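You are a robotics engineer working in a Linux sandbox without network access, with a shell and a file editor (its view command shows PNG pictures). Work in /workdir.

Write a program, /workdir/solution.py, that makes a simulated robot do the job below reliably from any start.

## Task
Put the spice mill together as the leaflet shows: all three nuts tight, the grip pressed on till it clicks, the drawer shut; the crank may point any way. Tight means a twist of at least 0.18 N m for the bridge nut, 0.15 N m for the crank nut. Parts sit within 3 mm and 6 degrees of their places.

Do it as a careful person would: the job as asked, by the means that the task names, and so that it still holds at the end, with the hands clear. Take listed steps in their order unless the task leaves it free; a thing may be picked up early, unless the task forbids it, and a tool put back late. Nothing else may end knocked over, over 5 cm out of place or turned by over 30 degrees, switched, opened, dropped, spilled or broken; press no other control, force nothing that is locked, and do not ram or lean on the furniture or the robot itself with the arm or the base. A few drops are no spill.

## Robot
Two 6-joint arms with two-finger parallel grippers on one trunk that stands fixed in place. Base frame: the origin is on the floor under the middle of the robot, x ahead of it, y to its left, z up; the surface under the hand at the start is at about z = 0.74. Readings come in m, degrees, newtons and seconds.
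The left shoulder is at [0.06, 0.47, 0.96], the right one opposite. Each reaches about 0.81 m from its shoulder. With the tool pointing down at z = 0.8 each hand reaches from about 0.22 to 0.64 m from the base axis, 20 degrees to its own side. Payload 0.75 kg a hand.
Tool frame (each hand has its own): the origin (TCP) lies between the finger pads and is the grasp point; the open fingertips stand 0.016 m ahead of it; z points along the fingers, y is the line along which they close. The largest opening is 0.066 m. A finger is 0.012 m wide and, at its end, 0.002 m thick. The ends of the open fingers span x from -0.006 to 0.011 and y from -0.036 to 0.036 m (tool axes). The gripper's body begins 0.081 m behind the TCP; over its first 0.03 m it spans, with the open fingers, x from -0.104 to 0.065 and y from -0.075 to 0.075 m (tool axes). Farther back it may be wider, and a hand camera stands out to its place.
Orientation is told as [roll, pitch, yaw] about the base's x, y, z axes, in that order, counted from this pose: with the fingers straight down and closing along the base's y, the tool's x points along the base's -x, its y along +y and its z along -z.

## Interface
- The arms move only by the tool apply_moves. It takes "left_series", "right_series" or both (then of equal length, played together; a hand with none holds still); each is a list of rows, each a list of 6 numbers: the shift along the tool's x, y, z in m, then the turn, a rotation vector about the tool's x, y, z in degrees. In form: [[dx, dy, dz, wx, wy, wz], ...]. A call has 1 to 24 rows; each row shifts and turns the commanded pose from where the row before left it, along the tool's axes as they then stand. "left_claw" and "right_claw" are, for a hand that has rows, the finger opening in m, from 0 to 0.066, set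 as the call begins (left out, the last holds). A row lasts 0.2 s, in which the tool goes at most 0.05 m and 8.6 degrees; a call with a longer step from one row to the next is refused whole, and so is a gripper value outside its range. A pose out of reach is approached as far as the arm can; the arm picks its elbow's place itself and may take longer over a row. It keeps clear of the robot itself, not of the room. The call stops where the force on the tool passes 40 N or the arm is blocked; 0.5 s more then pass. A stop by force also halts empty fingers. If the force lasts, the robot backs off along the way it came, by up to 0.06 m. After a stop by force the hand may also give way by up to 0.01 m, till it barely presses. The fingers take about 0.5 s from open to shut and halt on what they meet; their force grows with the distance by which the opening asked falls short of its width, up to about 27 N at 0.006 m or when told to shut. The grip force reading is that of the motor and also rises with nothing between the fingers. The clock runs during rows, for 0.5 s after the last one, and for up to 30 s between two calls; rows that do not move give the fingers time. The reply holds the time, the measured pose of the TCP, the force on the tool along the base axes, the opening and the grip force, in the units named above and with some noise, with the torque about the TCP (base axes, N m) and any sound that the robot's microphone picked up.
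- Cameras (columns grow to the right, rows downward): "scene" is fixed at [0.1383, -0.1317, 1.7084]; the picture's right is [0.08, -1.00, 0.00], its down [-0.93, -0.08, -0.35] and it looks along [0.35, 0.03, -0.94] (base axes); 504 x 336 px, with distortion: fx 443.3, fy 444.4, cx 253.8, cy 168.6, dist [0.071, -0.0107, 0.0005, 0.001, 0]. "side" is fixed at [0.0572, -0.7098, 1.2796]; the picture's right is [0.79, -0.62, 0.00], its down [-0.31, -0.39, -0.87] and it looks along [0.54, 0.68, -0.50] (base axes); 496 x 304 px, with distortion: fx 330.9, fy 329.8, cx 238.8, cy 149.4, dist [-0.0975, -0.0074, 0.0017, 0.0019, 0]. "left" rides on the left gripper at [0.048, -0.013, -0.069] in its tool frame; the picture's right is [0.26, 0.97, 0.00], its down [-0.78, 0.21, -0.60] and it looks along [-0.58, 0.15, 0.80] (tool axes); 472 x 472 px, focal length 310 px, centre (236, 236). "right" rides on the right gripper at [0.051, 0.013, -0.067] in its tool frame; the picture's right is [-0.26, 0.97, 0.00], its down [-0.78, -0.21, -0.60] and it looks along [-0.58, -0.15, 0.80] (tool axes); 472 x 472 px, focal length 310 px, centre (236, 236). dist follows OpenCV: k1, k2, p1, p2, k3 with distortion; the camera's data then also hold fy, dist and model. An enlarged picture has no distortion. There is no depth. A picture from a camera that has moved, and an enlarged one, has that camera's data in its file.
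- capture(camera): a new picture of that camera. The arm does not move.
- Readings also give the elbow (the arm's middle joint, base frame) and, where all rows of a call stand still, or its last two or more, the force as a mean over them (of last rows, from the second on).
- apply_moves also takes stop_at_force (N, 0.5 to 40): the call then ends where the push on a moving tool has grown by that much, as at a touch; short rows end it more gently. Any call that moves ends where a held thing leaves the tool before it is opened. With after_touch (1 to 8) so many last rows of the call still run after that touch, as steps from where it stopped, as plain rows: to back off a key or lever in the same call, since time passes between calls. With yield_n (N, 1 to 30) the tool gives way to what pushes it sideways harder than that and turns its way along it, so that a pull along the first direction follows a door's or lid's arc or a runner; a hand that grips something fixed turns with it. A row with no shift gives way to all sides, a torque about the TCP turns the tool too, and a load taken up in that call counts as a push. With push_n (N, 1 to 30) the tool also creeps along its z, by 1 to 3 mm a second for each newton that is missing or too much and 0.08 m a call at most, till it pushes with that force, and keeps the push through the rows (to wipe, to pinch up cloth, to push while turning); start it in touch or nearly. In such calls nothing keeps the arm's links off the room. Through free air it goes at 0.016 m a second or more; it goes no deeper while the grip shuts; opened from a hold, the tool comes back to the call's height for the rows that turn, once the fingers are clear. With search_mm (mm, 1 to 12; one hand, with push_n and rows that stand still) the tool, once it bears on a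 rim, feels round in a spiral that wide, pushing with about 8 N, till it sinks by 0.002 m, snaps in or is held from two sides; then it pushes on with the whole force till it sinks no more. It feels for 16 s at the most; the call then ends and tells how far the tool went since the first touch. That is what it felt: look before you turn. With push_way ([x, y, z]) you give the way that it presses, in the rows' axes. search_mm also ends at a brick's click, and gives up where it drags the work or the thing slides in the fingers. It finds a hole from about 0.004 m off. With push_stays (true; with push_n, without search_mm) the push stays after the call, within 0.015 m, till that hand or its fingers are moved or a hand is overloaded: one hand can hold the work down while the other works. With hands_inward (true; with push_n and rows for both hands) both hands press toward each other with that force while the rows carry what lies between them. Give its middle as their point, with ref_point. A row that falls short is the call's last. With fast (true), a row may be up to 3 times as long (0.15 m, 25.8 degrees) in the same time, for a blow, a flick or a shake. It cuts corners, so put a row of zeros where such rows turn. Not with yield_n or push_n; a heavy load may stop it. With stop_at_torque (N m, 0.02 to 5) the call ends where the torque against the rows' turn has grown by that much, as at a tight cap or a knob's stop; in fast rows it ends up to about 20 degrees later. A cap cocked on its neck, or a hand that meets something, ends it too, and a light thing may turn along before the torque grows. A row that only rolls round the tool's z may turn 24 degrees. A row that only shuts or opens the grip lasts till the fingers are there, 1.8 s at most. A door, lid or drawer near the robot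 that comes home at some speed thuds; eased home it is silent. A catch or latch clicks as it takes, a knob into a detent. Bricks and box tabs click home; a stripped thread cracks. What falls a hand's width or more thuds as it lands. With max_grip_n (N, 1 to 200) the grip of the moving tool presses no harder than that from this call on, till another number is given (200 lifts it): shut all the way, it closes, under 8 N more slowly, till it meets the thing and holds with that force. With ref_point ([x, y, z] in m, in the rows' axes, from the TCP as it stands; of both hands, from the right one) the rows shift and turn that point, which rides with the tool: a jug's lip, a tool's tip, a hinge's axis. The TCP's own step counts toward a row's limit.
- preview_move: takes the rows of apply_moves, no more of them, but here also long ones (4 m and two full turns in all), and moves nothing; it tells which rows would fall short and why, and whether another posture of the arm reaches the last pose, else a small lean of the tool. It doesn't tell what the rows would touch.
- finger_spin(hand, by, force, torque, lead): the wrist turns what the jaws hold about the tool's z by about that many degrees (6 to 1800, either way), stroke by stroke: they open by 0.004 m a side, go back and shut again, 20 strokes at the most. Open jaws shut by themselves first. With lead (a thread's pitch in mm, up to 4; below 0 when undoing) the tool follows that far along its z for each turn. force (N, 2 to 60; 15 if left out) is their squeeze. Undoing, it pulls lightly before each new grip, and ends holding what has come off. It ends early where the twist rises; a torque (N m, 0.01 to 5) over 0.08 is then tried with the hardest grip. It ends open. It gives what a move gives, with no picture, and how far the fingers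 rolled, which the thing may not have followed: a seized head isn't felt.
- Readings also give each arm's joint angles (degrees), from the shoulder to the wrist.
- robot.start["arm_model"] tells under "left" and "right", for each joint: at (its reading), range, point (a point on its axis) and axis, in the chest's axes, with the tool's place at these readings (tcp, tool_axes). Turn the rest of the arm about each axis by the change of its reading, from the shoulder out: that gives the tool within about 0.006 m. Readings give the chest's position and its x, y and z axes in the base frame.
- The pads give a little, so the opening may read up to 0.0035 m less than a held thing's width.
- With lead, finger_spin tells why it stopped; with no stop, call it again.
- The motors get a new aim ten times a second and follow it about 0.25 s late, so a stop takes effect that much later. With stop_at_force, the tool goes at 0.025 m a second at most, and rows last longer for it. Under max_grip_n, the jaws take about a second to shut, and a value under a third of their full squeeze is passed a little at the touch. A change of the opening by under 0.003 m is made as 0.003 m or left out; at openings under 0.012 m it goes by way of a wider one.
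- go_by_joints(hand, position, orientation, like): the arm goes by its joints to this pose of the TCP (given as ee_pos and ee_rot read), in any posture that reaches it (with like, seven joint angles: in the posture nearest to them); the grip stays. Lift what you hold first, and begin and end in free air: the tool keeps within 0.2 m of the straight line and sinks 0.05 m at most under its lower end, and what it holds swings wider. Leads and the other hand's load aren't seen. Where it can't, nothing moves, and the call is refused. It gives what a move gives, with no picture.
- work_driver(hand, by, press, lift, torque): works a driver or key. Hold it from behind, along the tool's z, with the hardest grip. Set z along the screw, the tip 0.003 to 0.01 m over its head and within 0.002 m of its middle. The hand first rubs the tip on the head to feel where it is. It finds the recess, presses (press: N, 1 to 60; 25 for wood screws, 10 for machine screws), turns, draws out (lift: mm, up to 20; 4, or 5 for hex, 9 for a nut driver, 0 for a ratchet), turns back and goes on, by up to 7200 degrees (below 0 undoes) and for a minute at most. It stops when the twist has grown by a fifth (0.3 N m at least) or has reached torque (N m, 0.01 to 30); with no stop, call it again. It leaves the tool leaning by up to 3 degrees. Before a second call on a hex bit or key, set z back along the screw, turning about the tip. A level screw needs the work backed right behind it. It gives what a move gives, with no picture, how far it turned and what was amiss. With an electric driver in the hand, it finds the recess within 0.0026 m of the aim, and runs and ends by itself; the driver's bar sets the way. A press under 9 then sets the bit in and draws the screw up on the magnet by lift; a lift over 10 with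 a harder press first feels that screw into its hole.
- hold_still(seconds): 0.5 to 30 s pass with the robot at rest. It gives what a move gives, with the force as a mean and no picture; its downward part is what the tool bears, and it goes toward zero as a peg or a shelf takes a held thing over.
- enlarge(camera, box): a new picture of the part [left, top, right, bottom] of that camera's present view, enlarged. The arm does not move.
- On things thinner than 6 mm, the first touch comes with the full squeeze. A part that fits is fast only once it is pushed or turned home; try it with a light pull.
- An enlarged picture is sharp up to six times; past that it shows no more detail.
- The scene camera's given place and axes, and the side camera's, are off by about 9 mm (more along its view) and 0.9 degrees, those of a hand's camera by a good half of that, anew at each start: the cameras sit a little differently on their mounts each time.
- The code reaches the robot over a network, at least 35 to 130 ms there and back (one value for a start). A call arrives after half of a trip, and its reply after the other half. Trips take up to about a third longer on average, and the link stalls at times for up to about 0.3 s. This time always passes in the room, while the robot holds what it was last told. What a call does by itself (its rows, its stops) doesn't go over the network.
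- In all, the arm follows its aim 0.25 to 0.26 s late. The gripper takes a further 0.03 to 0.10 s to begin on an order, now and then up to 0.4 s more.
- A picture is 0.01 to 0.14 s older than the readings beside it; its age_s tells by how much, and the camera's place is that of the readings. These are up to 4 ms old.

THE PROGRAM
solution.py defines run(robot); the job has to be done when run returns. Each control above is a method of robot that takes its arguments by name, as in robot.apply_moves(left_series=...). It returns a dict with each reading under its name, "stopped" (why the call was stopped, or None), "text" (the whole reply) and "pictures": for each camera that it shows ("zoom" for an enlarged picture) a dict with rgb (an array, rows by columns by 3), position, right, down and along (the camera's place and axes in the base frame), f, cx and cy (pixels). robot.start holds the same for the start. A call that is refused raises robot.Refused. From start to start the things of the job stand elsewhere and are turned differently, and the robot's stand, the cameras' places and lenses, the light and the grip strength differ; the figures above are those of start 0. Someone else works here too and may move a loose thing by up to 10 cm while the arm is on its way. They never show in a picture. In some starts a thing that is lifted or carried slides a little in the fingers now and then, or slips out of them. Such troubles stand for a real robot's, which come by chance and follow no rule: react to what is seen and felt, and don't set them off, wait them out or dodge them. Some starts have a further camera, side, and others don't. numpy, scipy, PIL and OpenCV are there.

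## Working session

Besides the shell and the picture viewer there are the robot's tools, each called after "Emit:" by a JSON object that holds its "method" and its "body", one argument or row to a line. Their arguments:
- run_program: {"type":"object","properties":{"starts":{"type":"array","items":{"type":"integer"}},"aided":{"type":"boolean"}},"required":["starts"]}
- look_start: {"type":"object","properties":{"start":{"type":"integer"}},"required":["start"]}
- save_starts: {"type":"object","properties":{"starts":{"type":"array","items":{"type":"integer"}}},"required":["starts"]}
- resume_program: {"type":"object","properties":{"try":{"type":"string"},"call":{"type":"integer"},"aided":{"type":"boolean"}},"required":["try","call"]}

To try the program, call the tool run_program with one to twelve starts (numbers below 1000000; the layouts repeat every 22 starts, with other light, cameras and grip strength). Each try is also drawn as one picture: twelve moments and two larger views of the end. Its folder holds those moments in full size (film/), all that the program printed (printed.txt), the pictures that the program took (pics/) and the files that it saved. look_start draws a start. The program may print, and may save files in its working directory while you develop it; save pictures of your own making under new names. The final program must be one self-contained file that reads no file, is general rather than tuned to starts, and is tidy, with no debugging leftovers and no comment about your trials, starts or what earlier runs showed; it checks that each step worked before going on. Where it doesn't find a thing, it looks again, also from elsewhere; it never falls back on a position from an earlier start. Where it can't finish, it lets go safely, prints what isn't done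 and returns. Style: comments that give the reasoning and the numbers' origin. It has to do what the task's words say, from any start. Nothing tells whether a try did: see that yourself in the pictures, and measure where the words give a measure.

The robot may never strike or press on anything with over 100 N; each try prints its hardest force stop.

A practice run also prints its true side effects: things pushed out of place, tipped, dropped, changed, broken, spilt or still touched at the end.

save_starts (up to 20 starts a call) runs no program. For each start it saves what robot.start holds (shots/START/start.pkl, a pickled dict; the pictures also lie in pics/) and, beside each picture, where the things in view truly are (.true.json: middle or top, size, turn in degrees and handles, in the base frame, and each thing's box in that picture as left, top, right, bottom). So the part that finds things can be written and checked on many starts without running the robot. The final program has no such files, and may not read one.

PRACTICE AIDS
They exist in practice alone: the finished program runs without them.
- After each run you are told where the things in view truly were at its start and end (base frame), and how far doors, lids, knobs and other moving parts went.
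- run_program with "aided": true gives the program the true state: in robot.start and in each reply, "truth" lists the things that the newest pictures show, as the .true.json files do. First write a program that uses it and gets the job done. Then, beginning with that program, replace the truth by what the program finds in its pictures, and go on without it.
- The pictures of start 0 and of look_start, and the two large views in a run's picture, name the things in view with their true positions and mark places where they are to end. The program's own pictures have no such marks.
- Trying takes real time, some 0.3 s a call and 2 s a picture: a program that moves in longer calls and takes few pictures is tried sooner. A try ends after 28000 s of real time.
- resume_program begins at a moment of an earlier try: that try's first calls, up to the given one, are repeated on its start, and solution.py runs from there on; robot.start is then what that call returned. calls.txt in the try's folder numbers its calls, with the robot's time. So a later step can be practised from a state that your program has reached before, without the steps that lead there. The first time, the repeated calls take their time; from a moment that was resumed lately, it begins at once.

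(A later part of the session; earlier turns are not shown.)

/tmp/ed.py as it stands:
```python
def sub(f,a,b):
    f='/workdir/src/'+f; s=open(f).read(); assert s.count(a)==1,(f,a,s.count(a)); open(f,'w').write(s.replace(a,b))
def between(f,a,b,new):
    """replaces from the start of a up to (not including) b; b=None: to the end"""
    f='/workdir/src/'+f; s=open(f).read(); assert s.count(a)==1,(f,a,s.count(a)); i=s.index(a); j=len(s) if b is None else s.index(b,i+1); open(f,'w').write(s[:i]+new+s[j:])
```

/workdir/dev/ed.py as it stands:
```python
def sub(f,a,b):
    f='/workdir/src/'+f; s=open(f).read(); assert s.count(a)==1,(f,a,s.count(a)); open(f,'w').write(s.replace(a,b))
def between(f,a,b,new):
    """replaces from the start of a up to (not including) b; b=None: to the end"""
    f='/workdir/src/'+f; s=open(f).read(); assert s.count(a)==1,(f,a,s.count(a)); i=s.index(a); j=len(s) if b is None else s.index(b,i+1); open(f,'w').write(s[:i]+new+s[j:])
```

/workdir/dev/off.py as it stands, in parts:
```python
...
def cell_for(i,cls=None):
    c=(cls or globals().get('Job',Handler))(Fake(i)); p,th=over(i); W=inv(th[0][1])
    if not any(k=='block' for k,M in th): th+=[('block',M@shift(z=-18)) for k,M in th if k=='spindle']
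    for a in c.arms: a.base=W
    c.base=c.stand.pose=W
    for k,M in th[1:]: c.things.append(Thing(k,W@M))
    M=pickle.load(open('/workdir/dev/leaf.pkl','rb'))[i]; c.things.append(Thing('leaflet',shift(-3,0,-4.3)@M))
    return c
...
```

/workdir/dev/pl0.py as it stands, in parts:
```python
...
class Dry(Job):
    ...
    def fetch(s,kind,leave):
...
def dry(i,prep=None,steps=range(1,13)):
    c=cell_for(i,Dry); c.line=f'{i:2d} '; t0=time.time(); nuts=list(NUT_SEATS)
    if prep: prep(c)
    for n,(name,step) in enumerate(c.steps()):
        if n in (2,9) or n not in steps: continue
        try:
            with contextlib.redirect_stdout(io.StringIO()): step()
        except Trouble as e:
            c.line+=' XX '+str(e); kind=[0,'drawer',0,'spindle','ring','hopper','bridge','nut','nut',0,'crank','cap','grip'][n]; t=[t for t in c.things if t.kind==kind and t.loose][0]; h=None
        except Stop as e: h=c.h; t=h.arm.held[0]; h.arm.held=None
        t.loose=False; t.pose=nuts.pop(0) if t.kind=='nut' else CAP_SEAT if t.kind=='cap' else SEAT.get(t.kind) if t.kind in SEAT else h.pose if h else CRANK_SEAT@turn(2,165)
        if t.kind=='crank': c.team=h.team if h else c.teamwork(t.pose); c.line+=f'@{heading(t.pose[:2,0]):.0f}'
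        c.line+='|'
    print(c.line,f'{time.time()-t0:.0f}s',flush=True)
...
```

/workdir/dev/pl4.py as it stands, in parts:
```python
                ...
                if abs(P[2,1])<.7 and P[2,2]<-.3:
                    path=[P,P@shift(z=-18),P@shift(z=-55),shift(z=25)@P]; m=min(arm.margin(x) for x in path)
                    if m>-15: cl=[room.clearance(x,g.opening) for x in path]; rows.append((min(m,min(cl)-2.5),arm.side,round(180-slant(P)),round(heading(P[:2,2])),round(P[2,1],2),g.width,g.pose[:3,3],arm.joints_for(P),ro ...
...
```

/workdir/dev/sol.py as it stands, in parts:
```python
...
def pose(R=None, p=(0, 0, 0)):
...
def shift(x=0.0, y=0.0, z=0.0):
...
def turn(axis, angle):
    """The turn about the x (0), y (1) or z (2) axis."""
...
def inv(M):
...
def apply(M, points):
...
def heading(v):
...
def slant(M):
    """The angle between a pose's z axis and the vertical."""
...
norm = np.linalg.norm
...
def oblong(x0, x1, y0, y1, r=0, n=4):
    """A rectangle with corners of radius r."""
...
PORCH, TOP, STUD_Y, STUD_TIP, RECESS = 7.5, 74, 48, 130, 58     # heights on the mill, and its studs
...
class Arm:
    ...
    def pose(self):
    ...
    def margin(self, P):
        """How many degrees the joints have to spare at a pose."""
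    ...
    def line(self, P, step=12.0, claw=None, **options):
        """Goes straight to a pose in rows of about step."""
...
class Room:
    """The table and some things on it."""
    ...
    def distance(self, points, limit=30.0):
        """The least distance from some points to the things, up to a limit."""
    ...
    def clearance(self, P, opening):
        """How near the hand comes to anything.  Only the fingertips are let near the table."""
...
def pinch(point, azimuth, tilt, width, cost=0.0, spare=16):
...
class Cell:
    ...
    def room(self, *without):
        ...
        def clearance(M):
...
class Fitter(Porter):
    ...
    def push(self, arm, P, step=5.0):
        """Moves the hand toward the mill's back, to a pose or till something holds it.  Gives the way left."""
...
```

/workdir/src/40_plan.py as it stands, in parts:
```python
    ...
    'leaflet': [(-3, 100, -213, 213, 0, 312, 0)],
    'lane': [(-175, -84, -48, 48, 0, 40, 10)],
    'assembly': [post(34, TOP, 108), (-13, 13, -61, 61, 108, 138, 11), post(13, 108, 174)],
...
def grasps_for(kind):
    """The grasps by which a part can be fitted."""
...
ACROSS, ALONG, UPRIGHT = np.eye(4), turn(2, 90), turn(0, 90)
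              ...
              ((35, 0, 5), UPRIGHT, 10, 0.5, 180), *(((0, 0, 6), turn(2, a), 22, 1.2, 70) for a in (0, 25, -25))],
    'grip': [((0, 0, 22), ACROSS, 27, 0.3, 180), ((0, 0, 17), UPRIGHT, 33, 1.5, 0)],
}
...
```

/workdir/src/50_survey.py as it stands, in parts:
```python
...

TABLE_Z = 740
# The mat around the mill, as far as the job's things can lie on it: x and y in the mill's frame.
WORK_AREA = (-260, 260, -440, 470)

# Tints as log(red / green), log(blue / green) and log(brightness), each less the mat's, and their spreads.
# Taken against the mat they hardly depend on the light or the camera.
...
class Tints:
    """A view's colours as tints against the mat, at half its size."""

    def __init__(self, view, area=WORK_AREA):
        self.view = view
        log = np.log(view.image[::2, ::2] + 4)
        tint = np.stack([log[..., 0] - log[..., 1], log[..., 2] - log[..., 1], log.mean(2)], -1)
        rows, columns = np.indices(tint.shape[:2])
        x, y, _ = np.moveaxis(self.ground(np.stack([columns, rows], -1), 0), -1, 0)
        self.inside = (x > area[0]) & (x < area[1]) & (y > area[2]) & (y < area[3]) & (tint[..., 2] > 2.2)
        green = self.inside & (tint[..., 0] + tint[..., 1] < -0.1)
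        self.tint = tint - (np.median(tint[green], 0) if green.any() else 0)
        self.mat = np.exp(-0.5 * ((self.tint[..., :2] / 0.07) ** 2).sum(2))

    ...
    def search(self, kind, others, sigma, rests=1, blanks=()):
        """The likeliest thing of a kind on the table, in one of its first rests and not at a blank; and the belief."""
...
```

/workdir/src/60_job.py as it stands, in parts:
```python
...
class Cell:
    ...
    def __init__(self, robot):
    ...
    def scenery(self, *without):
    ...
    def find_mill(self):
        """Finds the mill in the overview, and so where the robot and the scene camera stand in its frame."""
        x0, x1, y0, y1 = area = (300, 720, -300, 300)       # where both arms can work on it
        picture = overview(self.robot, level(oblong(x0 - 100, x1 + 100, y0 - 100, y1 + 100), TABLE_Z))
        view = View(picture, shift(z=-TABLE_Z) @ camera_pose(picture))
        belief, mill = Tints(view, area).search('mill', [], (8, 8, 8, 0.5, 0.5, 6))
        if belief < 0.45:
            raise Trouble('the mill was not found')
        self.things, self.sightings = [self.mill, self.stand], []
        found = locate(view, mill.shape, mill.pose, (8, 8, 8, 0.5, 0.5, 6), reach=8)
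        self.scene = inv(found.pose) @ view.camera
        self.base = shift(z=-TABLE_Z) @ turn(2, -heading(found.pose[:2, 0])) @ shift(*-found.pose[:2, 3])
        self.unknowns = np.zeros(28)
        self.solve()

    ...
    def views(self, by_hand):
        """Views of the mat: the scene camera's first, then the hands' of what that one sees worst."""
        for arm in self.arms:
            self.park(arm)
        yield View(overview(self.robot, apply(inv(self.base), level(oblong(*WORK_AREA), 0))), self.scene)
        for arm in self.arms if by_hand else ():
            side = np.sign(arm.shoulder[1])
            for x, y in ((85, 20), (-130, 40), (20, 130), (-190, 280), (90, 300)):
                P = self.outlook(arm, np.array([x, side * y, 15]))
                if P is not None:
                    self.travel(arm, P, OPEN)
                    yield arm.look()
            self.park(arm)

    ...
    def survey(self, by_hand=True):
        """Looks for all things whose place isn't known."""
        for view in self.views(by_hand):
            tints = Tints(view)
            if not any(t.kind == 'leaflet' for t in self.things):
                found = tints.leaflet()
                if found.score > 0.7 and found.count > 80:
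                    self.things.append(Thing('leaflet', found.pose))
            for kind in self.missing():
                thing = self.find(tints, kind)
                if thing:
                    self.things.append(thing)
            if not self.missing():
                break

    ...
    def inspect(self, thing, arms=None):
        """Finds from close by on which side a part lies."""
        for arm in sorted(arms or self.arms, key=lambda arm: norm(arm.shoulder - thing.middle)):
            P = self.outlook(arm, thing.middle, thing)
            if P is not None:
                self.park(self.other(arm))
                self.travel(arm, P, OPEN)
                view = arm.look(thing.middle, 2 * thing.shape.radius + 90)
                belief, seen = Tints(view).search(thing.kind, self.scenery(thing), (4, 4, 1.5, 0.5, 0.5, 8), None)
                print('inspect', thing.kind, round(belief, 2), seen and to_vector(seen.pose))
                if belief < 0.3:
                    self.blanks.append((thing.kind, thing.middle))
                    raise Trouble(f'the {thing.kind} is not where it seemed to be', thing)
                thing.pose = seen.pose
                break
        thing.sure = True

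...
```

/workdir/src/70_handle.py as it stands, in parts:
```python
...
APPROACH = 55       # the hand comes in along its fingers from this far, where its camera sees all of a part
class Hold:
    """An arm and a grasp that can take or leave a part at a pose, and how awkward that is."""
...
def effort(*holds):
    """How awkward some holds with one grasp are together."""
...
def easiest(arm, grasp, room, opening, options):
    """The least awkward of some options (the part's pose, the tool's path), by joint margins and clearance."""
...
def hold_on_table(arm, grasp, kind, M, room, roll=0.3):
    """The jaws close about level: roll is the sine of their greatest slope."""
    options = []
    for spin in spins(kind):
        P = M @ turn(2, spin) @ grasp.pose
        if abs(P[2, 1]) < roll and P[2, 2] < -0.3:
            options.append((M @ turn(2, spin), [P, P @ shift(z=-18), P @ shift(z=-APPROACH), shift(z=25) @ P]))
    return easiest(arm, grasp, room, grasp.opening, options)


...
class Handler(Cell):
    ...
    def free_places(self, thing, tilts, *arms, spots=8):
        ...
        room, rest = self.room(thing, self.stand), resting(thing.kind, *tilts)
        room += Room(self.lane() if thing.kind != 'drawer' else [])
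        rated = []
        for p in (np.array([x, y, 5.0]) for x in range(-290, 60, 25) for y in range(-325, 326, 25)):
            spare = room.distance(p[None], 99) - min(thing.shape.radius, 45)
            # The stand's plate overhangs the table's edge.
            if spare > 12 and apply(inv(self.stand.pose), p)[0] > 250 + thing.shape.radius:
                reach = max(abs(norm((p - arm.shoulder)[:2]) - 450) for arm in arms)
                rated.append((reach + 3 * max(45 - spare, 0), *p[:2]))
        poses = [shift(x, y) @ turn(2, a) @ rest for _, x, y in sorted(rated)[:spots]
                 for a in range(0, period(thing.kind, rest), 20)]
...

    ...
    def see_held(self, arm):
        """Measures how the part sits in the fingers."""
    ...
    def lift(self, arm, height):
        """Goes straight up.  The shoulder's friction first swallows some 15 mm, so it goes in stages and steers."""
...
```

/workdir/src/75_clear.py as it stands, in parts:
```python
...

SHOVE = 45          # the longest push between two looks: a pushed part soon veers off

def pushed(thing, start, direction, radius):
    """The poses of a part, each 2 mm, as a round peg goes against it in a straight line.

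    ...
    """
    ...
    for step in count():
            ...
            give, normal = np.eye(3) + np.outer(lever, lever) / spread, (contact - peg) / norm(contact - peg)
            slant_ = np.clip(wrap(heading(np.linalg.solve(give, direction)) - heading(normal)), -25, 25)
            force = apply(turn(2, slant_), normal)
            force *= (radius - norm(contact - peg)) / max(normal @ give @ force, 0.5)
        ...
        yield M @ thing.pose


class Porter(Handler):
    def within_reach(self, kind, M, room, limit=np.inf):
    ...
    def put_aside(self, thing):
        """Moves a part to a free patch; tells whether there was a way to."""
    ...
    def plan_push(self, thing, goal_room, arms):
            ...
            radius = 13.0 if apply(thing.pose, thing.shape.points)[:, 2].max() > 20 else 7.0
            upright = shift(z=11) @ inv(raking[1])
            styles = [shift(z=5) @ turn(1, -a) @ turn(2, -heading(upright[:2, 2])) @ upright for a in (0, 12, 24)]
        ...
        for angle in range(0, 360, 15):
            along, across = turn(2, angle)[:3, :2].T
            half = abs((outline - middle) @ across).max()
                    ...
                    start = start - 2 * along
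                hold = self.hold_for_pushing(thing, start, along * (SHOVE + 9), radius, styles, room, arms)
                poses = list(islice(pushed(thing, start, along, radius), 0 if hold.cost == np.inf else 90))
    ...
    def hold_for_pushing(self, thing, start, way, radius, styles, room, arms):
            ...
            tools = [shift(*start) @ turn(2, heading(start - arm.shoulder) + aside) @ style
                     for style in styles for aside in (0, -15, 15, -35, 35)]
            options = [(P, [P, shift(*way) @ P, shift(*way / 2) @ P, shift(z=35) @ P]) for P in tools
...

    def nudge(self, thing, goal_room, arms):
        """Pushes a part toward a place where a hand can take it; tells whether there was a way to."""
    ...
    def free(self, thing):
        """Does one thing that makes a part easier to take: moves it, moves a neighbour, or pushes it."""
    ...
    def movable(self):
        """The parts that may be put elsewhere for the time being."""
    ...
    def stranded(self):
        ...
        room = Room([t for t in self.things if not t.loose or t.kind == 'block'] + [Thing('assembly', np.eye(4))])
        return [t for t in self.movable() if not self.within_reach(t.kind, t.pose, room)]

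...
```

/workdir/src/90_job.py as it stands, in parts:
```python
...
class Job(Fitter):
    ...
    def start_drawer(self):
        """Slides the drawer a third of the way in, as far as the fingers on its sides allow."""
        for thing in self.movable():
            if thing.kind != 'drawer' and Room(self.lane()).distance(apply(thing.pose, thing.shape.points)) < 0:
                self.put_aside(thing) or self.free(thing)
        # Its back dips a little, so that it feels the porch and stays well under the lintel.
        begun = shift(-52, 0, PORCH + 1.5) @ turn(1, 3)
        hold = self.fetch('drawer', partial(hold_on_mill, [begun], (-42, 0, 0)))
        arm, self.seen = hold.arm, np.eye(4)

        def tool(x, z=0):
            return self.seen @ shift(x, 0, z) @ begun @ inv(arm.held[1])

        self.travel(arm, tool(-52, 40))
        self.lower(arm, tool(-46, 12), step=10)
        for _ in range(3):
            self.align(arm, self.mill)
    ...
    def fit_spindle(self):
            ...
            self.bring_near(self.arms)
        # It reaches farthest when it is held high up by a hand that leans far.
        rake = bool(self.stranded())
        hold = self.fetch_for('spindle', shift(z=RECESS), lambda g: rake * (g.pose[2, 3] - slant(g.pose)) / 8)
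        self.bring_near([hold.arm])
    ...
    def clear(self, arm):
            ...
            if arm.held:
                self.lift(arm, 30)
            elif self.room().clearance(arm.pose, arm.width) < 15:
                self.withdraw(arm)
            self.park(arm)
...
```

View /tmp/m.png

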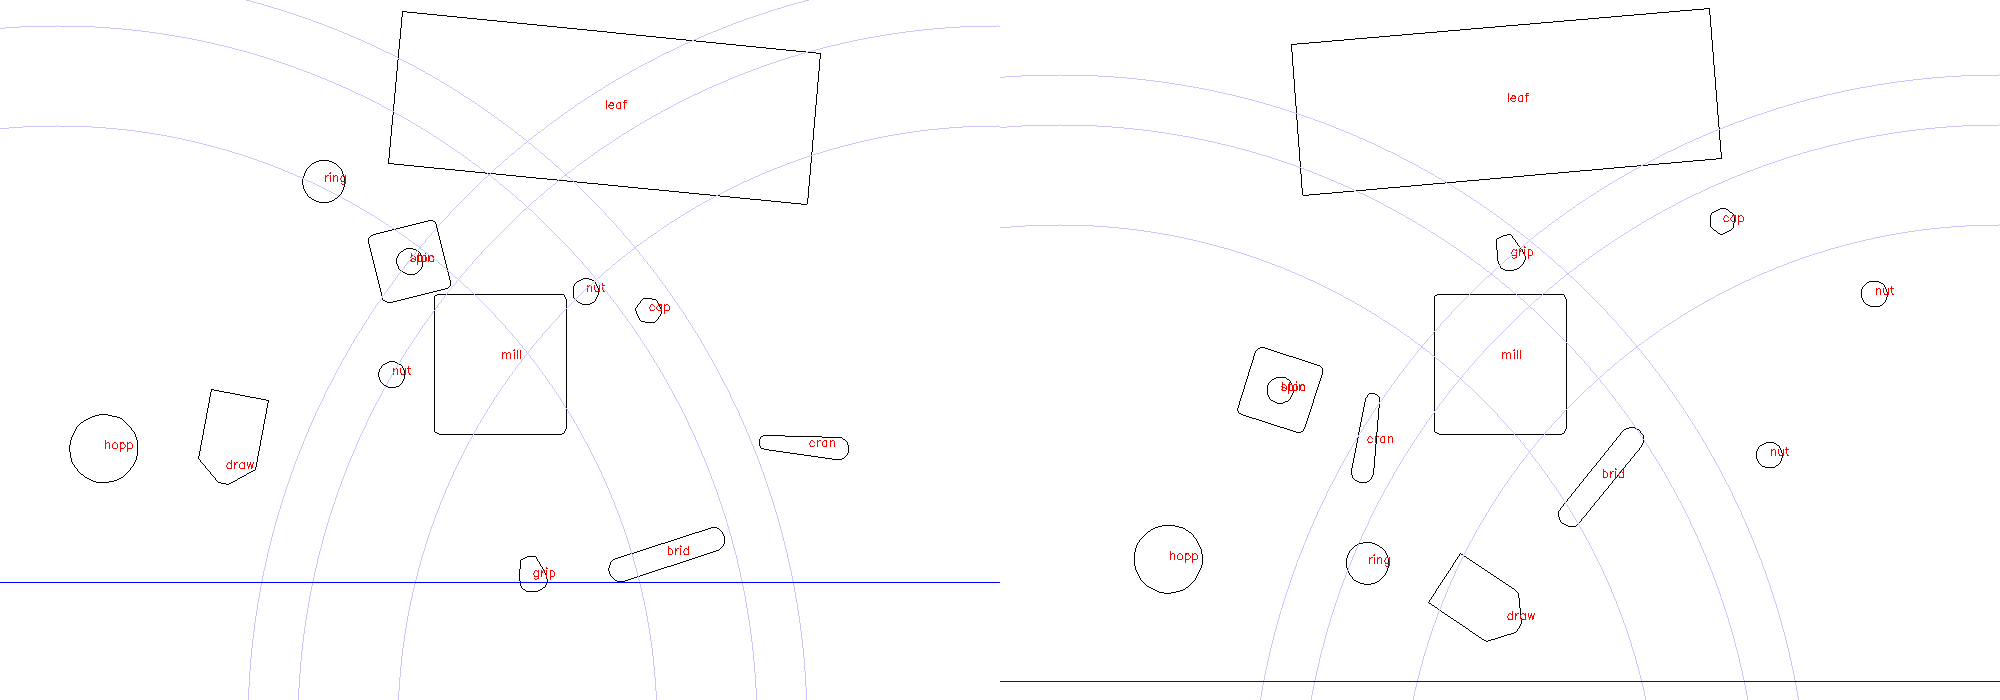

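```bash
cd /workdir/dev; cat > pl5.py <<'E'
from pl0 import *
c=cell_for(12); t=[t for t in c.things if t.kind=='grip'][0]; room=Room([x for x in c.things if not x.loose or x.kind=='block']); arm=c.arms[0]
for z,tilt in ((80,52),(80,38),(80,20),(98,52),(98,38),(98,20)):
  g=pinch((0,0,z),0,tilt,10); print('grasp',z,tilt)
  for ang in range(-150,181,30):
    p=t.middle*(1,1,0)+38*turn(2,ang)[:3,0]; rows=[]
    for sw in (-12,0,12,24,36):
      for aside in (0,-12,12,-25,25,-40,40):
        P=shift(*p)@turn(2,heading(p-arm.shoulder)+aside)@shift(z=5)@turn(1,-sw)@shift(z=11)@g.pose
        m=min(arm.margin(P),arm.margin(shift(z=35)@P)+2)
        if m>-8: cl=room.clearance(P,10); rows.append((min(m,cl-2.5),sw,aside,round(m),round(cl)))
    if rows and max(rows)[0]>-3: print('  ',ang,'%.0f sw%d as%d m%d c%d'%max(rows),end=';')
  print()
E
python pl5.py
```

```text
grasp 80 52
   -150 4 sw12 as-40 m4 c10;   -120 6 sw0 as12 m7 c8;   -90 3 sw0 as0 m3 c7;   -60 -3 sw0 as0 m-2 c0;   -30 -2 sw36 as-25 m-2 c2;   0 3 sw24 as-25 m3 c11;   30 6 sw12 as-25 m6 c14;   60 11 sw12 as-25 m11 c18;   90 14 sw12 as-25 m14 c22;   120 14 sw0 as-25 m14 c18;   150 10 sw12 as-40 m10 c13;   180 8 sw12 as-40 m8 c12;
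grasp 80 38
   -150 4 sw24 as-40 m6 c7;   -120 3 sw12 as-25 m7 c6;   -90 6 sw12 as12 m7 c9;   -60 3 sw12 as-12 m3 c6;   -30 4 sw12 as0 m4 c7;   0 6 sw24 as-25 m6 c10;   30 9 sw24 as-25 m9 c20;   60 13 sw24 as-25 m13 c26;   90 16 sw24 as-25 m16 c18;   120 15 sw12 as-25 m16 c17;   150 10 sw12 as-40 m10 c12;   180 8 sw12 as-40 m8 c11;
grasp 80 20
   -150 6 sw12 as12 m6 c8;   -120 3 sw36 as-40 m3 c5;   -90 6 sw24 as12 m9 c8;   -60 3 sw24 as-12 m5 c5;   -30 4 sw24 as-12 m4 c19;   0 8 sw36 as-25 m8 c13;   30 11 sw36 as-25 m11 c26;   60 15 sw36 as-25 m15 c27;   90 16 sw24 as-25 m16 c21;   120 13 sw36 as-40 m13 c17;   150 4 sw12 as-25 m11 c6;   180 3 sw12 as25 m8 c6;
grasp 98 52
   -150 6 sw12 as-40 m6 c17;   -120 6 sw0 as12 m9 c8;   -90 5 sw0 as0 m5 c11;   -60 2 sw12 as-25 m4 c5;   -30 2 sw36 as-25 m2 c5;   0 7 sw24 as-25 m7 c16;   30 10 sw24 as-25 m10 c28;   60 13 sw12 as-25 m13 c28;   90 17 sw12 as-25 m17 c28;   120 17 sw12 as-25 m17 c25;   150 12 sw24 as-25 m18 c15;   180 10 sw12 as-40 m10 c15;
grasp 98 38
   -150 10 sw24 as25 m17 c12;   -120 8 sw12 as12 m9 c10;   -90 6 sw12 as12 m9 c8;   -60 6 sw36 as-25 m8 c8;   -30 7 sw36 as-25 m7 c13;   0 9 sw24 as-25 m9 c17;   30 12 sw24 as-25 m12 c28;   60 16 sw24 as-25 m16 c28;   90 17 sw24 as-25 m17 c28;   120 18 sw24 as-25 m18 c23;   150 14 sw24 as-40 m14 c22;   180 13 sw24 as-40 m13 c19;
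grasp 98 20
   -150 10 sw12 as0 m10 c16;   -120 6 sw36 as-40 m6 c16;   -90 9 sw36 as-25 m13 c12;   -60 6 sw36 as-25 m10 c9;   -30 10 sw36 as-25 m10 c12;   0 12 sw36 as-25 m12 c26;   30 15 sw36 as-25 m15 c28;   60 16 sw36 as-25 m16 c28;   90 19 sw24 as-25 m19 c28;   120 19 sw24 as-25 m19 c22;   150 14 sw24 as-40 m14 c21;   180 14 sw12 as0 m15 c17;
```

```bash
cd /workdir/dev; python - <<'E'
from ed import *
between('75_clear.py',"            upright = shift(z=11)","        else:\n","""            tool = inv(raking[1])
            styles = [shift(z=16) @ turn(1, -a) @ turn(2, -heading(tool[:2, 2])) @ tool for a in (0, 12, 24, 36)]
""")
sub('75_clear.py',"for aside in (0, -15, 15, -35, 35)]","for aside in (0, -12, 12, -25, 25, -40, 40)]")
sub('75_clear.py',"slant_ = ","angle = "); sub('75_clear.py',"turn(2, slant_)","turn(2, angle)")
sub('90_job.py',"""        # It reaches farthest when it is held high up by a hand that leans far.
""","""        # Held high up, it keeps the hand above the mill's studs.
""")
sub('90_job.py',"lambda g: rake * (g.pose[2, 3] - slant(g.pose)) / 8)","\n                              lambda g: rake * ((g.pose[2, 3] - 88) / 6 - abs(147 - slant(g.pose)) / 10))")
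sub('70_handle.py',"""            options.append((M @ turn(2, spin), [P, P @ shift(z=-18), P @ shift(z=-APPROACH), shift(z=25) @ P]))
""","""            path = [P, P @ shift(z=-18), P @ shift(z=-APPROACH), shift(z=25) @ P @ shift(z=-30)]
            options.append((M @ turn(2, spin), path))
""")
sub('70_handle.py',"""        self.lift(arm, 30)
        self.see_held(arm)
""","""        if Room([self.stand]).distance(apply(shift(z=35) @ M, thing.shape.points)) < 10:
            arm.line(arm.pose @ shift(z=-45), 5)        # out from under the stand's plate
        self.lift(arm, 30)
        self.see_held(arm)
""")
sub('70_handle.py',"""            if spare > 12 and apply(inv(self.stand.pose), p)[0] > 250 + thing.shape.radius:
                reach = max(abs(norm((p - arm.shoulder)[:2]) - 450) for arm in arms)
                rated.append((reach + 3 * max(45 - spare, 0), *p[:2]))
""","""            ahead = apply(inv(self.stand.pose), p)[0] - TABLE_EDGE - thing.shape.radius
            if spare > 12 and ahead > 45:
                reach = max(abs(norm((p - arm.shoulder)[:2]) - 450) for arm in arms)
                rated.append((reach + 3 * max(45 - spare, 0) + max(110 - ahead, 0), *p[:2]))
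""")
sub('70_handle.py',"            # The stand's plate overhangs the table's edge.\n","")
between('50_survey.py',"TABLE_Z = 740","# Tints as","""TABLE_Z, TABLE_EDGE = 740, 200      # in the base frame; the stand's plate comes up to that edge

""")
sub('50_survey.py',"def __init__(self, view, area=WORK_AREA):","def __init__(self, view, area):")
sub('60_job.py',"""        self.unknowns = np.zeros(28)
""","""        # The mat around the mill, as far as a hand could get at a part on it: x0, x1, y0, y1.
        self.area = (TABLE_EDGE - 10 - found.pose[0, 3], 260, -470, 470)
        self.unknowns = np.zeros(28)
""")
sub('60_job.py',"oblong(*WORK_AREA)","oblong(*self.area)")
sub('60_job.py',"tints = Tints(view)","tints = Tints(view, self.area)")
sub('60_job.py',"belief, seen = Tints(view).search(thing.kind, self.scenery(thing), (4, 4, 1.5, 0.5, 0.5, 8), None)","tints = Tints(view, self.area)\n                belief, seen = tints.search(thing.kind, self.scenery(thing), (4, 4, 1.5, 0.5, 0.5, 8), None)")
sub('../dev/off.py',"    c.base=c.stand.pose=W\n","    c.base=c.stand.pose=W; c.area=(190+W[0,3],260,-470,470)\n")
E
cd ..; ./build.py dev; cd dev;  export OMP_NUM_THREADS=1 OPENBLAS_NUM_THREADS=1; timeout 570 python pl0.py | sort -n
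```

```text
 0  hop:R14:0.6>(-165,150) dra:L30:0.5>(-165,25) dra:R20:0.4,0.3| spi:R30:0.0,0.0| rin:R30:1.3,1.0| hop:R14:0.5,0.7| bri:R10:0.2,0.8| nut:R10:0.0,1.2/90| nut:R20:0.2,0.4/144| cra:R10:0.7,0.2@165| cap:R20:0.5,0.4/144| gri:R70:0.1,0.4| 27s
 1  dra:L20:0.5,0.3| spi:L30:0.2,0.4 PUSH bridgeL54:0.5(-251,-159)>(-244,-138) PUSH gripL42:0.4(76,-16)>(80,-56) PUSH gripL42:1.1(80,-56)>(66,-96) PUSH gripL54:2.6(66,-96)>(90,-102)| rin:L20:0.3,0.8| hop:L14:0.6,0.8| bri:R45:1.6,1.2| nut:L20:0.0,0.4/138| nut:R30:0.6,0.7/120| cra:R24:1.1>(-190,0) cra:R20:0.2,0.3@-150| cap:L30:0.5,0.5/132| gri:R60:2.7,0.5| 46s
 2  nut:R20:0.1>(-240,75) cap:R12:0.1>(-265,-0) dra:L20:0.3>(-240,175) dra:R30:0.2,0.3| spi:L52:0.4,0.6| rin:R30:0.0,1.5| hop:L53:1.0,1.2| bri:R45:1.7,1.6| nut:L52:1.7,1.8/72| nut:R38:0.9,0.9/108| cra:R45:1.2,0.4@165| cap:R30:0.5,1.8/72| gri:R60:0.5,0.5| 18s
 3  rin:R20:0.0>(-265,100) dra:L30:0.5>(-165,50) dra:R20:0.4,0.2| spi:R30:0.0,0.1| rin:R30:0.4,1.0| hop:R14:0.8,0.9| bri:R30:0.9,1.8| nut:R52:1.7,4.6/36| nut:R20:0.2,1.0/102| cra:R38:0.8,0.7@150| cap:R30:0.4,0.9/108| gri:R40:0.3,0.0| 16s
 4  dra:R30:0.5,0.9| PUSH bridgeR25:0.2(53,-180)>(49,-175) spi:L45:0.5,0.4| rin:L52:0.6,1.6| hop:L40:0.9,0.6| bri:R52:2.4,2.0| nut:R20:0.0>(-265,25) nut:L45:0.6,1.4/84| nut:R30:0.5,1.4/84| cra:L38:0.6,0.3@120| cap:R45:0.6,2.7/54| gri:R50:0.4,0.2| 18s
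 5  cra:L10:0.3>(-240,25) dra:R30:1.0,1.2| spi:L30:0.0,0.1| rin:L30:0.6,0.9| hop:L17:0.6,1.0| bri:R45:0.7,1.7| nut:L20:0.3,1.0/102| nut:R38:0.5,0.9/108| cra:L20:1.6,1.3@150| cap:R45:0.6,1.6/78| gri:R35:0.7,0.6| 24s
 6  dra:L10:0.7,1.1| spi:L30:0.0,0.3 PUSH bridgeL42:0.3(-205,-167)>(-203,-154)| rin:L20:0.0,0.7| hop:L14:0.6,0.7| bri:R45:1.3,1.3| nut:L20:0.3,0.4/144| nut:R20:0.3,0.4/144| cra:R20:0.6,0.3@-165| cap:R10:0.1>(-140,-50) cap:L10:0.1,0.4/144| XX no hand can get at the grip| 56s
 7  dra:L10:0.3,1.6| spi:L20:0.0,0.3| rin:L30:0.2,0.9| hop:L17:0.7,1.0| bri:L38:0.6,1.2| nut:L30:0.1,0.8/114| nut:R38:0.5,0.9/108| cra:R30:0.5,0.4@-150| cap:L30:0.5,1.4/84| gri:R40:0.4,0.0| 20s
 8  gri:R84:0.3>(-265,0) dra:R30:0.1,0.9| spi:L45:0.5,0.4| rin:L52:0.6,1.6| hop:L40:0.9,0.7| bri:R20:0.0>(-65,-325) bri:R52:1.6,2.1| nut:R20:0.3>(-190,25) nut:L45:0.6,1.4/84| nut:R38:0.6,1.1/96| cra:L38:0.6,0.3@120| cap:R45:0.6,2.7/54| gri:L40:0.4,0.0| 17s
 9  dra:L20:0.5,0.2| spi:L20:0.0,0.1| rin:L20:0.5,0.8| hop:L14:0.6,0.8| bri:R10:0.0>(-165,-100) bri:L30:0.4,1.1| nut:L20:0.4,0.6/126| nut:R45:0.6,1.4/84| cra:R45:0.6,0.4@-150| cap:R20:0.1>(-165,-75) cap:L30:0.4,0.7/120| gri:L80:0.2,0.7| 21s
10  rin:R20:0.0>(-240,50) dra:L20:0.4>(-165,0) dra:R30:0.4,0.9| PUSH bridgeR25:0.1(76,-211)>(73,-202) spi:L45:0.3,0.5| rin:R45:0.6,1.2| hop:L40:1.0,0.7| bri:R52:2.4,2.2| nut:L45:0.6,1.4/84| nut:R38:0.5,1.1/96| cra:R30:0.6,1.0@-120| cap:R20:0.5>(-265,25) cap:L45:0.6,3.2/48| gri:R70:0.4,0.6| 20s
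11  rin:L20:0.0>(-240,25) gri:R84:0.3>(-190,100) dra:L20:0.4>(-165,200) dra:R30:0.4,0.4| spi:R30:0.2,0.1| rin:R20:0.3,0.8| hop:L40:0.9,0.8| bri:R10:0.1>(-40,-300) bri:R30:0.5,1.1| nut:L45:0.7,1.4/84| nut:R20:0.4,0.7/120| cra:R30:0.6,0.3@165| cap:R30:0.4,0.7/120| gri:L40:0.4,0.0| 30s
12  dra:L20:0.4>(-15,325) dra:L20:0.6,0.3| spi:L30:0.3,0.4 PUSH gripL42:1.1(97,-9)>(96,-50)| rin:L30:0.6,0.9| hop:L17:0.8,0.8| bri:L30:0.2,1.3| nut:R20:0.0>(-215,-25) nut:L20:0.0,0.9/108| nut:R38:0.6,0.9/108| cra:L20:0.6,1.3@150| cap:R45:0.8,1.6/78| XX no hand can get at the grip| 28s
13  dra:R20:0.9,0.2| spi:L52:0.4,1.7| rin:L20:0.0>(-215,125) rin:R20:0.0,0.8| hop:L53:1.0,1.3| bri:R20:0.2,1.0| nut:R20:0.2,3.8/42| nut:R20:0.5,0.4/144| cra:R10:0.8,0.6@150| cap:R20:0.0,0.4/144| gri:R40:0.4,0.2| 20s
14  dra:L20:0.5,0.3| spi:L30:0.4,0.4 PUSH gripL42:0.3(143,-69)>(107,-92) PUSH gripL42:1.0(107,-92)>(80,-96)| rin:L20:0.0,0.8| hop:L14:0.6,0.8| bri:R45:1.1,1.3| nut:R20:0.3>(-140,-75) nut:L20:0.0,0.4/144| nut:R38:0.6,0.9/108| cra:L30:0.5,2.0@-120| cap:R20:0.5>(-165,-75) cap:L30:0.5,1.2/90| gri:R40:1.8,0.0| 34s
15  dra:R30:0.3,0.9| spi:L45:0.4,0.5| rin:L52:0.6,1.6| hop:L40:0.9,0.7| bri:R10:0.5>(-215,-125) bri:R52:1.6,2.3| nut:R20:0.0>(-265,25) nut:L45:0.6,1.4/84| nut:R38:0.5,1.1/96| cra:L38:0.6,0.3@120| cap:R45:0.5,2.7/54| gri:R90:0.1,0.9| 16s
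16  dra:R30:0.5,1.2| spi:L20:0.0,0.0| rin:L30:0.5,0.9| hop:L14:0.6,1.3| bri:R45:0.7,1.5| nut:L20:0.4,0.9/108| nut:R38:0.5,0.9/108| cra:R30:0.5,0.4@-150| cap:R20:0.1>(-215,-25) cap:L30:0.5,1.1/96| gri:R40:1.6,0.0| 22s
17  dra:L10:1.1,1.1| spi:L30:0.4,0.4 PUSH crankL30:0.2(-253,-137)>(-249,-119)| rin:L20:0.0,0.8| hop:L14:0.7,0.8| bri:R45:0.6,1.3| nut:L30:0.0,0.4/144| nut:R30:0.4,1.4/84| cra:R38:0.6,0.3@-150| cap:R20:0.5>(-165,-75) cap:L20:0.0,0.4/144| gri:R40:0.4,0.1| 34s
18  gri:R48:0.1>(-240,25) dra:L20:0.3>(-215,125) dra:R30:0.0,0.9| spi:L45:0.5,0.3| rin:L52:0.6,1.5| hop:L40:0.9,0.6| bri:R45:2.7,1.2| nut:R20:0.5>(-165,0) nut:L45:0.5,1.1/96| nut:R38:0.6,1.1/96| cra:R20:0.2>(-165,-50) cra:L38:0.5,0.3@120| cap:R45:0.6,2.7/54| gri:L70:0.3,0.6| 19s
19  dra:L10:1.2,1.1| spi:L20:0.0,0.0| rin:L10:0.3,0.5| hop:L14:0.5,0.7| bri:R20:1.5,0.9| nut:R20:0.0>(-140,-25) nut:L20:0.2,0.4/144| nut:R20:0.6,0.4/138| cra:R20:0.3,0.3@-165| cap:L30:0.7,1.2/90| gri:R40:0.3,0.2| 36s
```

```bash
cd /workdir/dev; python - <<'E'
from ed import *
between('75_clear.py',"                hold = self.hold_for_pushing(thing, start, along * (SHOVE + 9)","    def nudge(",'''                hold = self.hold_for_pushing(start, along * SHOVE, radius, styles, room, arms, Room([thing]))
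                poses = list(islice(pushed(thing, start, along, radius), 0 if hold.cost == np.inf else 100))
                for length in (24, 38, SHOVE, 80, 110, 140, 170, 198) if poses else ():
                    if any(room.distance(apply(M, thing.shape.points)) < 1 for M in poses[8:length // 2:4]):
                        break
                    options.append((length + 25 * hold.cost, length, hold, start, along, poses))
        for _, length, hold, start, along, poses in sorted(options, key=lambda option: option[0]):
            last = self.hold_for_pushing(start + along * length, along * 0, radius, styles, room, arms, Room([]))
            takes = self.takes(thing.kind, poses[length // 2], goal_room, grasps_for(thing.kind))
            if last.cost < np.inf and any(effort(take) < 2.5 for take in takes):
                return hold, along * min(length, SHOVE), poses[min(length, SHOVE) // 2]

    def hold_for_pushing(self, start, way, radius, styles, room, arms, part):
        pegs = np.array([start + way * k + (0, 0, z) for k in (0, 0.5, 1) for z in (12, 30)])
        holds = [Hold(np.inf, None, None, None)]
        for arm in arms if room.distance(pegs) > radius + 3 else ():
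            opening = arm.width if arm.held else 0
            tools = [shift(*start) @ turn(2, heading(start - arm.shoulder) + aside) @ style
                     for style in styles for aside in (0, -12, 12, -25, 25, -40, 40, -65, 65, -90, 90)]
            options = [(P, [P, shift(*way) @ P, shift(*way / 2) @ P, shift(z=35) @ P]) for P in tools
                       if arm.margin(P) > 0 and part.clearance(P, opening) > 2.5]
            holds.append(easiest(arm, None, room, opening, options))
        return min(holds, key=lambda hold: hold.cost)

''')
sub('75_clear.py',"SHOVE = 45 ","SHOVE = 54 ")
sub('75_clear.py',"if not self.within_reach(t.kind, t.pose, room)]","if not self.within_reach(t.kind, t.pose, room, 3.5)]")
sub('40_plan.py',"'lane': [(-175, -84, -48, 48, 0, 40, 10)]","'lane': [(-160, -84, -35, 35, 0, 40, 10)]")
sub('70_handle.py',"""        room += Room(self.lane() if thing.kind != 'drawer' else [])
""","""        room += Room(self.lane() if thing.kind != 'drawer' else [])
""")
between('90_job.py',"        for thing in self.movable():\n            if thing.kind != 'drawer'","        arm, self.seen = hold.arm","""        # Its back dips a little, so that it feels the porch and stays well under the lintel.
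        begun = shift(-52, 0, PORCH + 1.5) @ turn(1, 3)
        leave, lane = partial(hold_on_mill, [begun], (-42, 0, 0)), Room(self.lane())
        apart = {t: lane.distance(apply(t.pose, t.shape.points), 99) for t in self.movable() if t.kind != 'drawer'}
        for thing in sorted(apart, key=apart.get):
            room = Room([t for t in self.things if t.kind != 'drawer'])
            cramped = all(effort(leave(arm, grasp, room)) > 3 for arm in self.arms for grasp in grasps_for('drawer'))
            if apart[thing] < (40 if cramped else 0) and not self.put_aside(thing):
                self.free(thing)
        hold = self.fetch('drawer', leave)
""")
E
sed -i 's/if n in (2,9) or/if n in (9,) or/; s/        except Stop as e: h=c.h; t=h.arm.held\[0\]; h.arm.held=None/        except Stop as e:\n            if n==2: continue\n            h=c.h; t=h.arm.held[0]; h.arm.held=None/' pl0.py
sed -i 's/shift(z=25)@P\]; m=min/shift(z=25)@P@shift(z=-30)]; m=min/' pl4.py
cd ..; ./build.py dev; cd dev;  export OMP_NUM_THREADS=1 OPENBLAS_NUM_THREADS=1; python pl4.py 6:grip; timeout 570 python pl0.py 0 1 2 3 5 8 10 11 12 14 18 17| sort -n
```

```text
6:grip [-225.  -32.   12.] [211.  -4. 752.] head -165 [(498, -70), (499, 71)]
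    left 46 -177 -0.17 27 [-12.   0.  15.] [-57.  62.  57. -39.  88. 117.] 4 [ 3.  9. 16. 15.]
    left 46 -177 -0.17 27 [12. -0. 15.] [-57.  62.  57. -39.  88. 117.] 4 [ 3.  9. 16. 15.]
    right 46 -177 -0.17 27 [-12.   0.  15.] [  58.   63.   55.   36.   92. -147.] 2 [ 3.  9. 16. 15.]
    right 46 -177 -0.17 27 [12. -0. 15.] [  58.   63.   55.   36.   92. -147.] 2 [ 3.  9. 16. 15.]
    right 49 172 -0.33 27 [-12.   0.  15.] [  55.   59.   65.   43.   85. -158.] 8 [ 3. 10. 13. 17.]
 0  dra:L20:0.4>(-165,175) dra:R20:0.2,0.3| spi:R30:0.0,0.0| rin:R30:1.3,1.0| hop:R14:0.6,0.7| bri:R10:0.2,0.8| nut:R10:0.0,1.2/90| nut:R20:0.2,0.4/144| cra:R10:0.7,0.2@165| cap:R20:0.5,0.4/144| gri:R70:0.1,0.4| 25s
 1  dra:L20:0.5,0.3| PUSH bridgeR40:1.0(-251,-159)>(-246,-132) spi:L30:0.2,0.4 PUSH gripL42:0.4(76,-16)>(80,-56) PUSH gripL42:1.1(80,-56)>(66,-96) PUSH gripL54:2.6(66,-96)>(105,-107)| rin:L20:0.3,0.8| hop:L14:0.6,0.8| bri:R45:0.9,0.5| nut:L20:0.0,0.4/138| nut:R30:0.6,0.7/120| cra:R24:1.1>(-190,0) cra:R20:0.2,0.3@-150| cap:L30:0.5,0.5/132| gri:R55:1.4,0.5| 61s
 2  cap:R20:0.2>(-240,75) nut:R0:0.0>(-290,25) dra:L20:0.3>(-240,175) dra:R30:0.2,0.3| spi:L52:0.4,0.6| rin:R30:0.0,1.5| hop:L53:1.0,1.2| bri:R45:1.7,1.6| nut:L52:1.7,1.8/72| nut:R38:0.9,0.9/108| cra:R45:1.2,0.4@165| cap:R30:0.4,1.8/72| gri:R60:0.5,0.5| 16s
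 3  dra:L20:0.4>(-265,125) dra:R20:0.2,0.2| spi:R30:0.0,0.1| rin:R30:0.4,1.0| hop:R14:0.8,0.9| bri:R30:0.9,1.8| nut:R52:1.7,4.6/36| nut:R20:0.2,1.0/102| cra:R38:0.8,0.7@150| cap:R30:0.4,0.9/108| gri:R40:0.3,0.0| 12s
 5  cra:L10:0.3>(-240,25) dra:R30:1.0,1.2| spi:L30:0.0,0.1| rin:L30:0.6,0.9| hop:L17:0.6,1.0| bri:R45:0.7,1.7| nut:L20:0.3,1.0/102| nut:R38:0.5,0.9/108| cra:L20:1.6,1.3@150| cap:R45:0.6,1.6/78| gri:R35:0.7,0.6| 21s
 8  gri:R84:0.3>(-265,0) dra:R30:0.1,0.9| spi:L45:0.5,0.4| rin:L52:0.6,1.6| hop:L40:0.9,0.7| bri:R20:0.0>(-65,-325) bri:R52:1.6,2.1| nut:R20:0.3>(-190,25) nut:L45:0.6,1.4/84| nut:R38:0.6,1.1/96| cra:L38:0.6,0.3@120| cap:R45:0.6,2.7/54| gri:L40:0.4,0.0| 17s
10  rin:R20:0.0>(-240,50) dra:L20:0.4>(-165,0) dra:R30:0.4,0.9| PUSH bridgeR25:0.1(76,-211)>(73,-202) spi:L45:0.3,0.5| rin:R45:0.6,1.2| hop:L40:1.0,0.7| bri:R52:2.4,2.2| nut:L45:0.6,1.4/84| nut:R38:0.5,1.1/96| cra:R30:0.6,1.0@-120| cap:R20:0.5>(-265,25) cap:L45:0.6,3.2/48| gri:R70:0.4,0.6| 20s
11  gri:R84:0.3>(-215,25) dra:L20:0.4>(-165,175) dra:R30:0.0,0.4| spi:R30:0.2,0.1| rin:R20:0.0,0.8| hop:L40:0.9,0.8| bri:R10:0.1>(-40,-300) bri:R30:0.5,1.1| nut:L45:0.6,1.4/84| nut:R20:0.4,0.7/120| cra:R30:0.6,0.3@165| cap:R30:0.4,0.7/120| gri:L40:0.4,0.0| 28s
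12  dra:L20:0.4>(-15,325) dra:L20:0.6,0.3| spi:L30:0.3,0.4| rin:L30:0.6,0.9| hop:L17:0.8,0.8| bri:L30:0.2,1.3| nut:R20:0.0>(-215,-25) nut:L20:0.0,0.9/108| nut:R38:0.6,0.9/108| cra:L20:0.6,1.3@150| cap:R45:0.8,1.6/78| XX no hand can get at the grip| 29s
14  dra:L20:0.5,0.3| spi:L30:0.4,0.4 PUSH gripL42:0.3(143,-69)>(107,-92) PUSH gripL42:1.0(107,-92)>(80,-96)| rin:L20:0.0,0.8| hop:L14:0.6,0.8| bri:R45:1.1,1.3| nut:R20:0.3>(-140,-75) nut:L20:0.0,0.4/144| nut:R38:0.6,0.9/108| cra:L30:0.5,2.0@-120| cap:R20:0.5>(-165,-75) cap:L30:0.5,1.2/90| gri:R40:1.8,0.0| 37s
17  dra:L10:1.1,1.1| PUSH crankR40:0.6(-253,-137)>(-245,-125) spi:L20:0.2,0.1| rin:L20:0.0,0.8| hop:L14:0.7,0.8| bri:R45:0.6,1.3| nut:L30:0.0,0.4/144| nut:R30:0.4,1.4/84| cra:R38:0.6,0.3@-150| cap:R20:0.5>(-165,-75) cap:L20:0.0,0.4/144| gri:R40:0.4,0.1| 48s
18  gri:R48:0.1>(-240,25) dra:L20:0.3>(-215,125) dra:R30:0.0,0.9| spi:L45:0.5,0.3| rin:L52:0.6,1.5| hop:L40:0.9,0.6| bri:R45:2.7,1.2| nut:R20:0.5>(-165,0) nut:L45:0.5,1.1/96| nut:R38:0.6,1.1/96| cra:R20:0.2>(-165,-50) cra:L38:0.5,0.3@120| cap:R45:0.6,2.7/54| gri:L70:0.3,0.6| 21s
```

```bash
cd /workdir/dev; python - <<'E'
from ed import *
sub('75_clear.py',"""                return hold, along * min(length, SHOVE), poses[min(length, SHOVE) // 2]
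""","""                return hold, along * min(length, SHOVE), poses[min(length, SHOVE) // 2]

        # Where one straight push isn't enough, the part is at least brought nearer and into the open.
        def remoteness(M):
            p = apply(M, thing.shape.middle)
            return min(abs(norm((p - arm.shoulder)[:2]) - 450) for arm in self.arms) - room.distance(p[None], 60)

        pushes = [(hold, along * SHOVE, poses[SHOVE // 2]) for _, n, hold, _, along, poses in options if n == SHOVE]
        best = min(pushes, key=lambda push: remoteness(push[2]), default=None)
        return best if best and remoteness(best[2]) < remoteness(thing.pose) - 10 else None
""")
sub('40_plan.py',"'lane': [(-160, -84, -35, 35, 0, 40, 10)]","'lane': [(-143, -84, -34, 34, 0, 40, 5)]")
sub('40_plan.py',"'grip': [((0, 0, 22), ACROSS, 27, 0.3, 180), ","'grip': [((0, 0, 22), ACROSS, 27, 0.3, 180), ((0, 0, 10), ACROSS, 20, 1.5, 180), ")
E
cd ..; ./build.py dev; cd dev;  export OMP_NUM_THREADS=1 OPENBLAS_NUM_THREADS=1; timeout 570 python pl0.py 6 12 2 5| sort -n
```

```text
 2  cap:R20:0.2>(-240,75) dra:L20:0.3>(-240,175) dra:R30:0.2,0.3| spi:L52:0.4,0.6| rin:R30:0.0,1.5| hop:L53:1.0,1.2| bri:R45:1.7,1.6| nut:L45:0.7,3.2/48| nut:R38:0.9,0.9/108| cra:R45:1.2,0.4@165| cap:R30:0.4,1.8/72| gri:R60:0.5,0.5| 16s
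 5  cra:L20:0.3>(-215,25) dra:R30:1.0,1.2| spi:L30:0.0,0.1| rin:L30:0.6,0.9| hop:L17:0.6,1.0| bri:R45:0.7,1.7| nut:L20:0.3,1.0/102| nut:R38:0.5,0.9/108| cra:L30:1.2,0.3@180| cap:R10:0.0>(-215,-25) cap:L30:0.5,1.4/84| gri:R35:0.7,0.5| 22s
 6  dra:L10:0.7,1.1| PUSH bridgeR25:1.0(-205,-167)>(-202,-154) spi:L20:0.0,0.0| rin:L20:0.0,0.7| hop:L14:0.6,0.7| bri:R45:1.2,1.3| nut:L20:0.3,0.4/144| nut:R20:0.3,0.4/144| cra:R20:0.6,0.3@-165| cap:R10:0.1>(-140,-50) cap:L10:0.1,0.4/144| gri:L120:1.0>(-140,-25) gri:R40:0.5,0.2| 65s
12  dra:L20:0.4>(-15,325) dra:L20:0.6,0.3| spi:L30:0.3,0.4| rin:L30:0.6,0.9| hop:L17:0.8,0.8| bri:L30:0.2,1.3| nut:R20:0.0>(-215,-25) nut:L20:0.0,0.9/108| nut:R38:0.6,0.9/108| cra:L20:0.6,1.3@150| cap:R45:0.8,1.6/78| XX no hand can get at the grip| 28s
```

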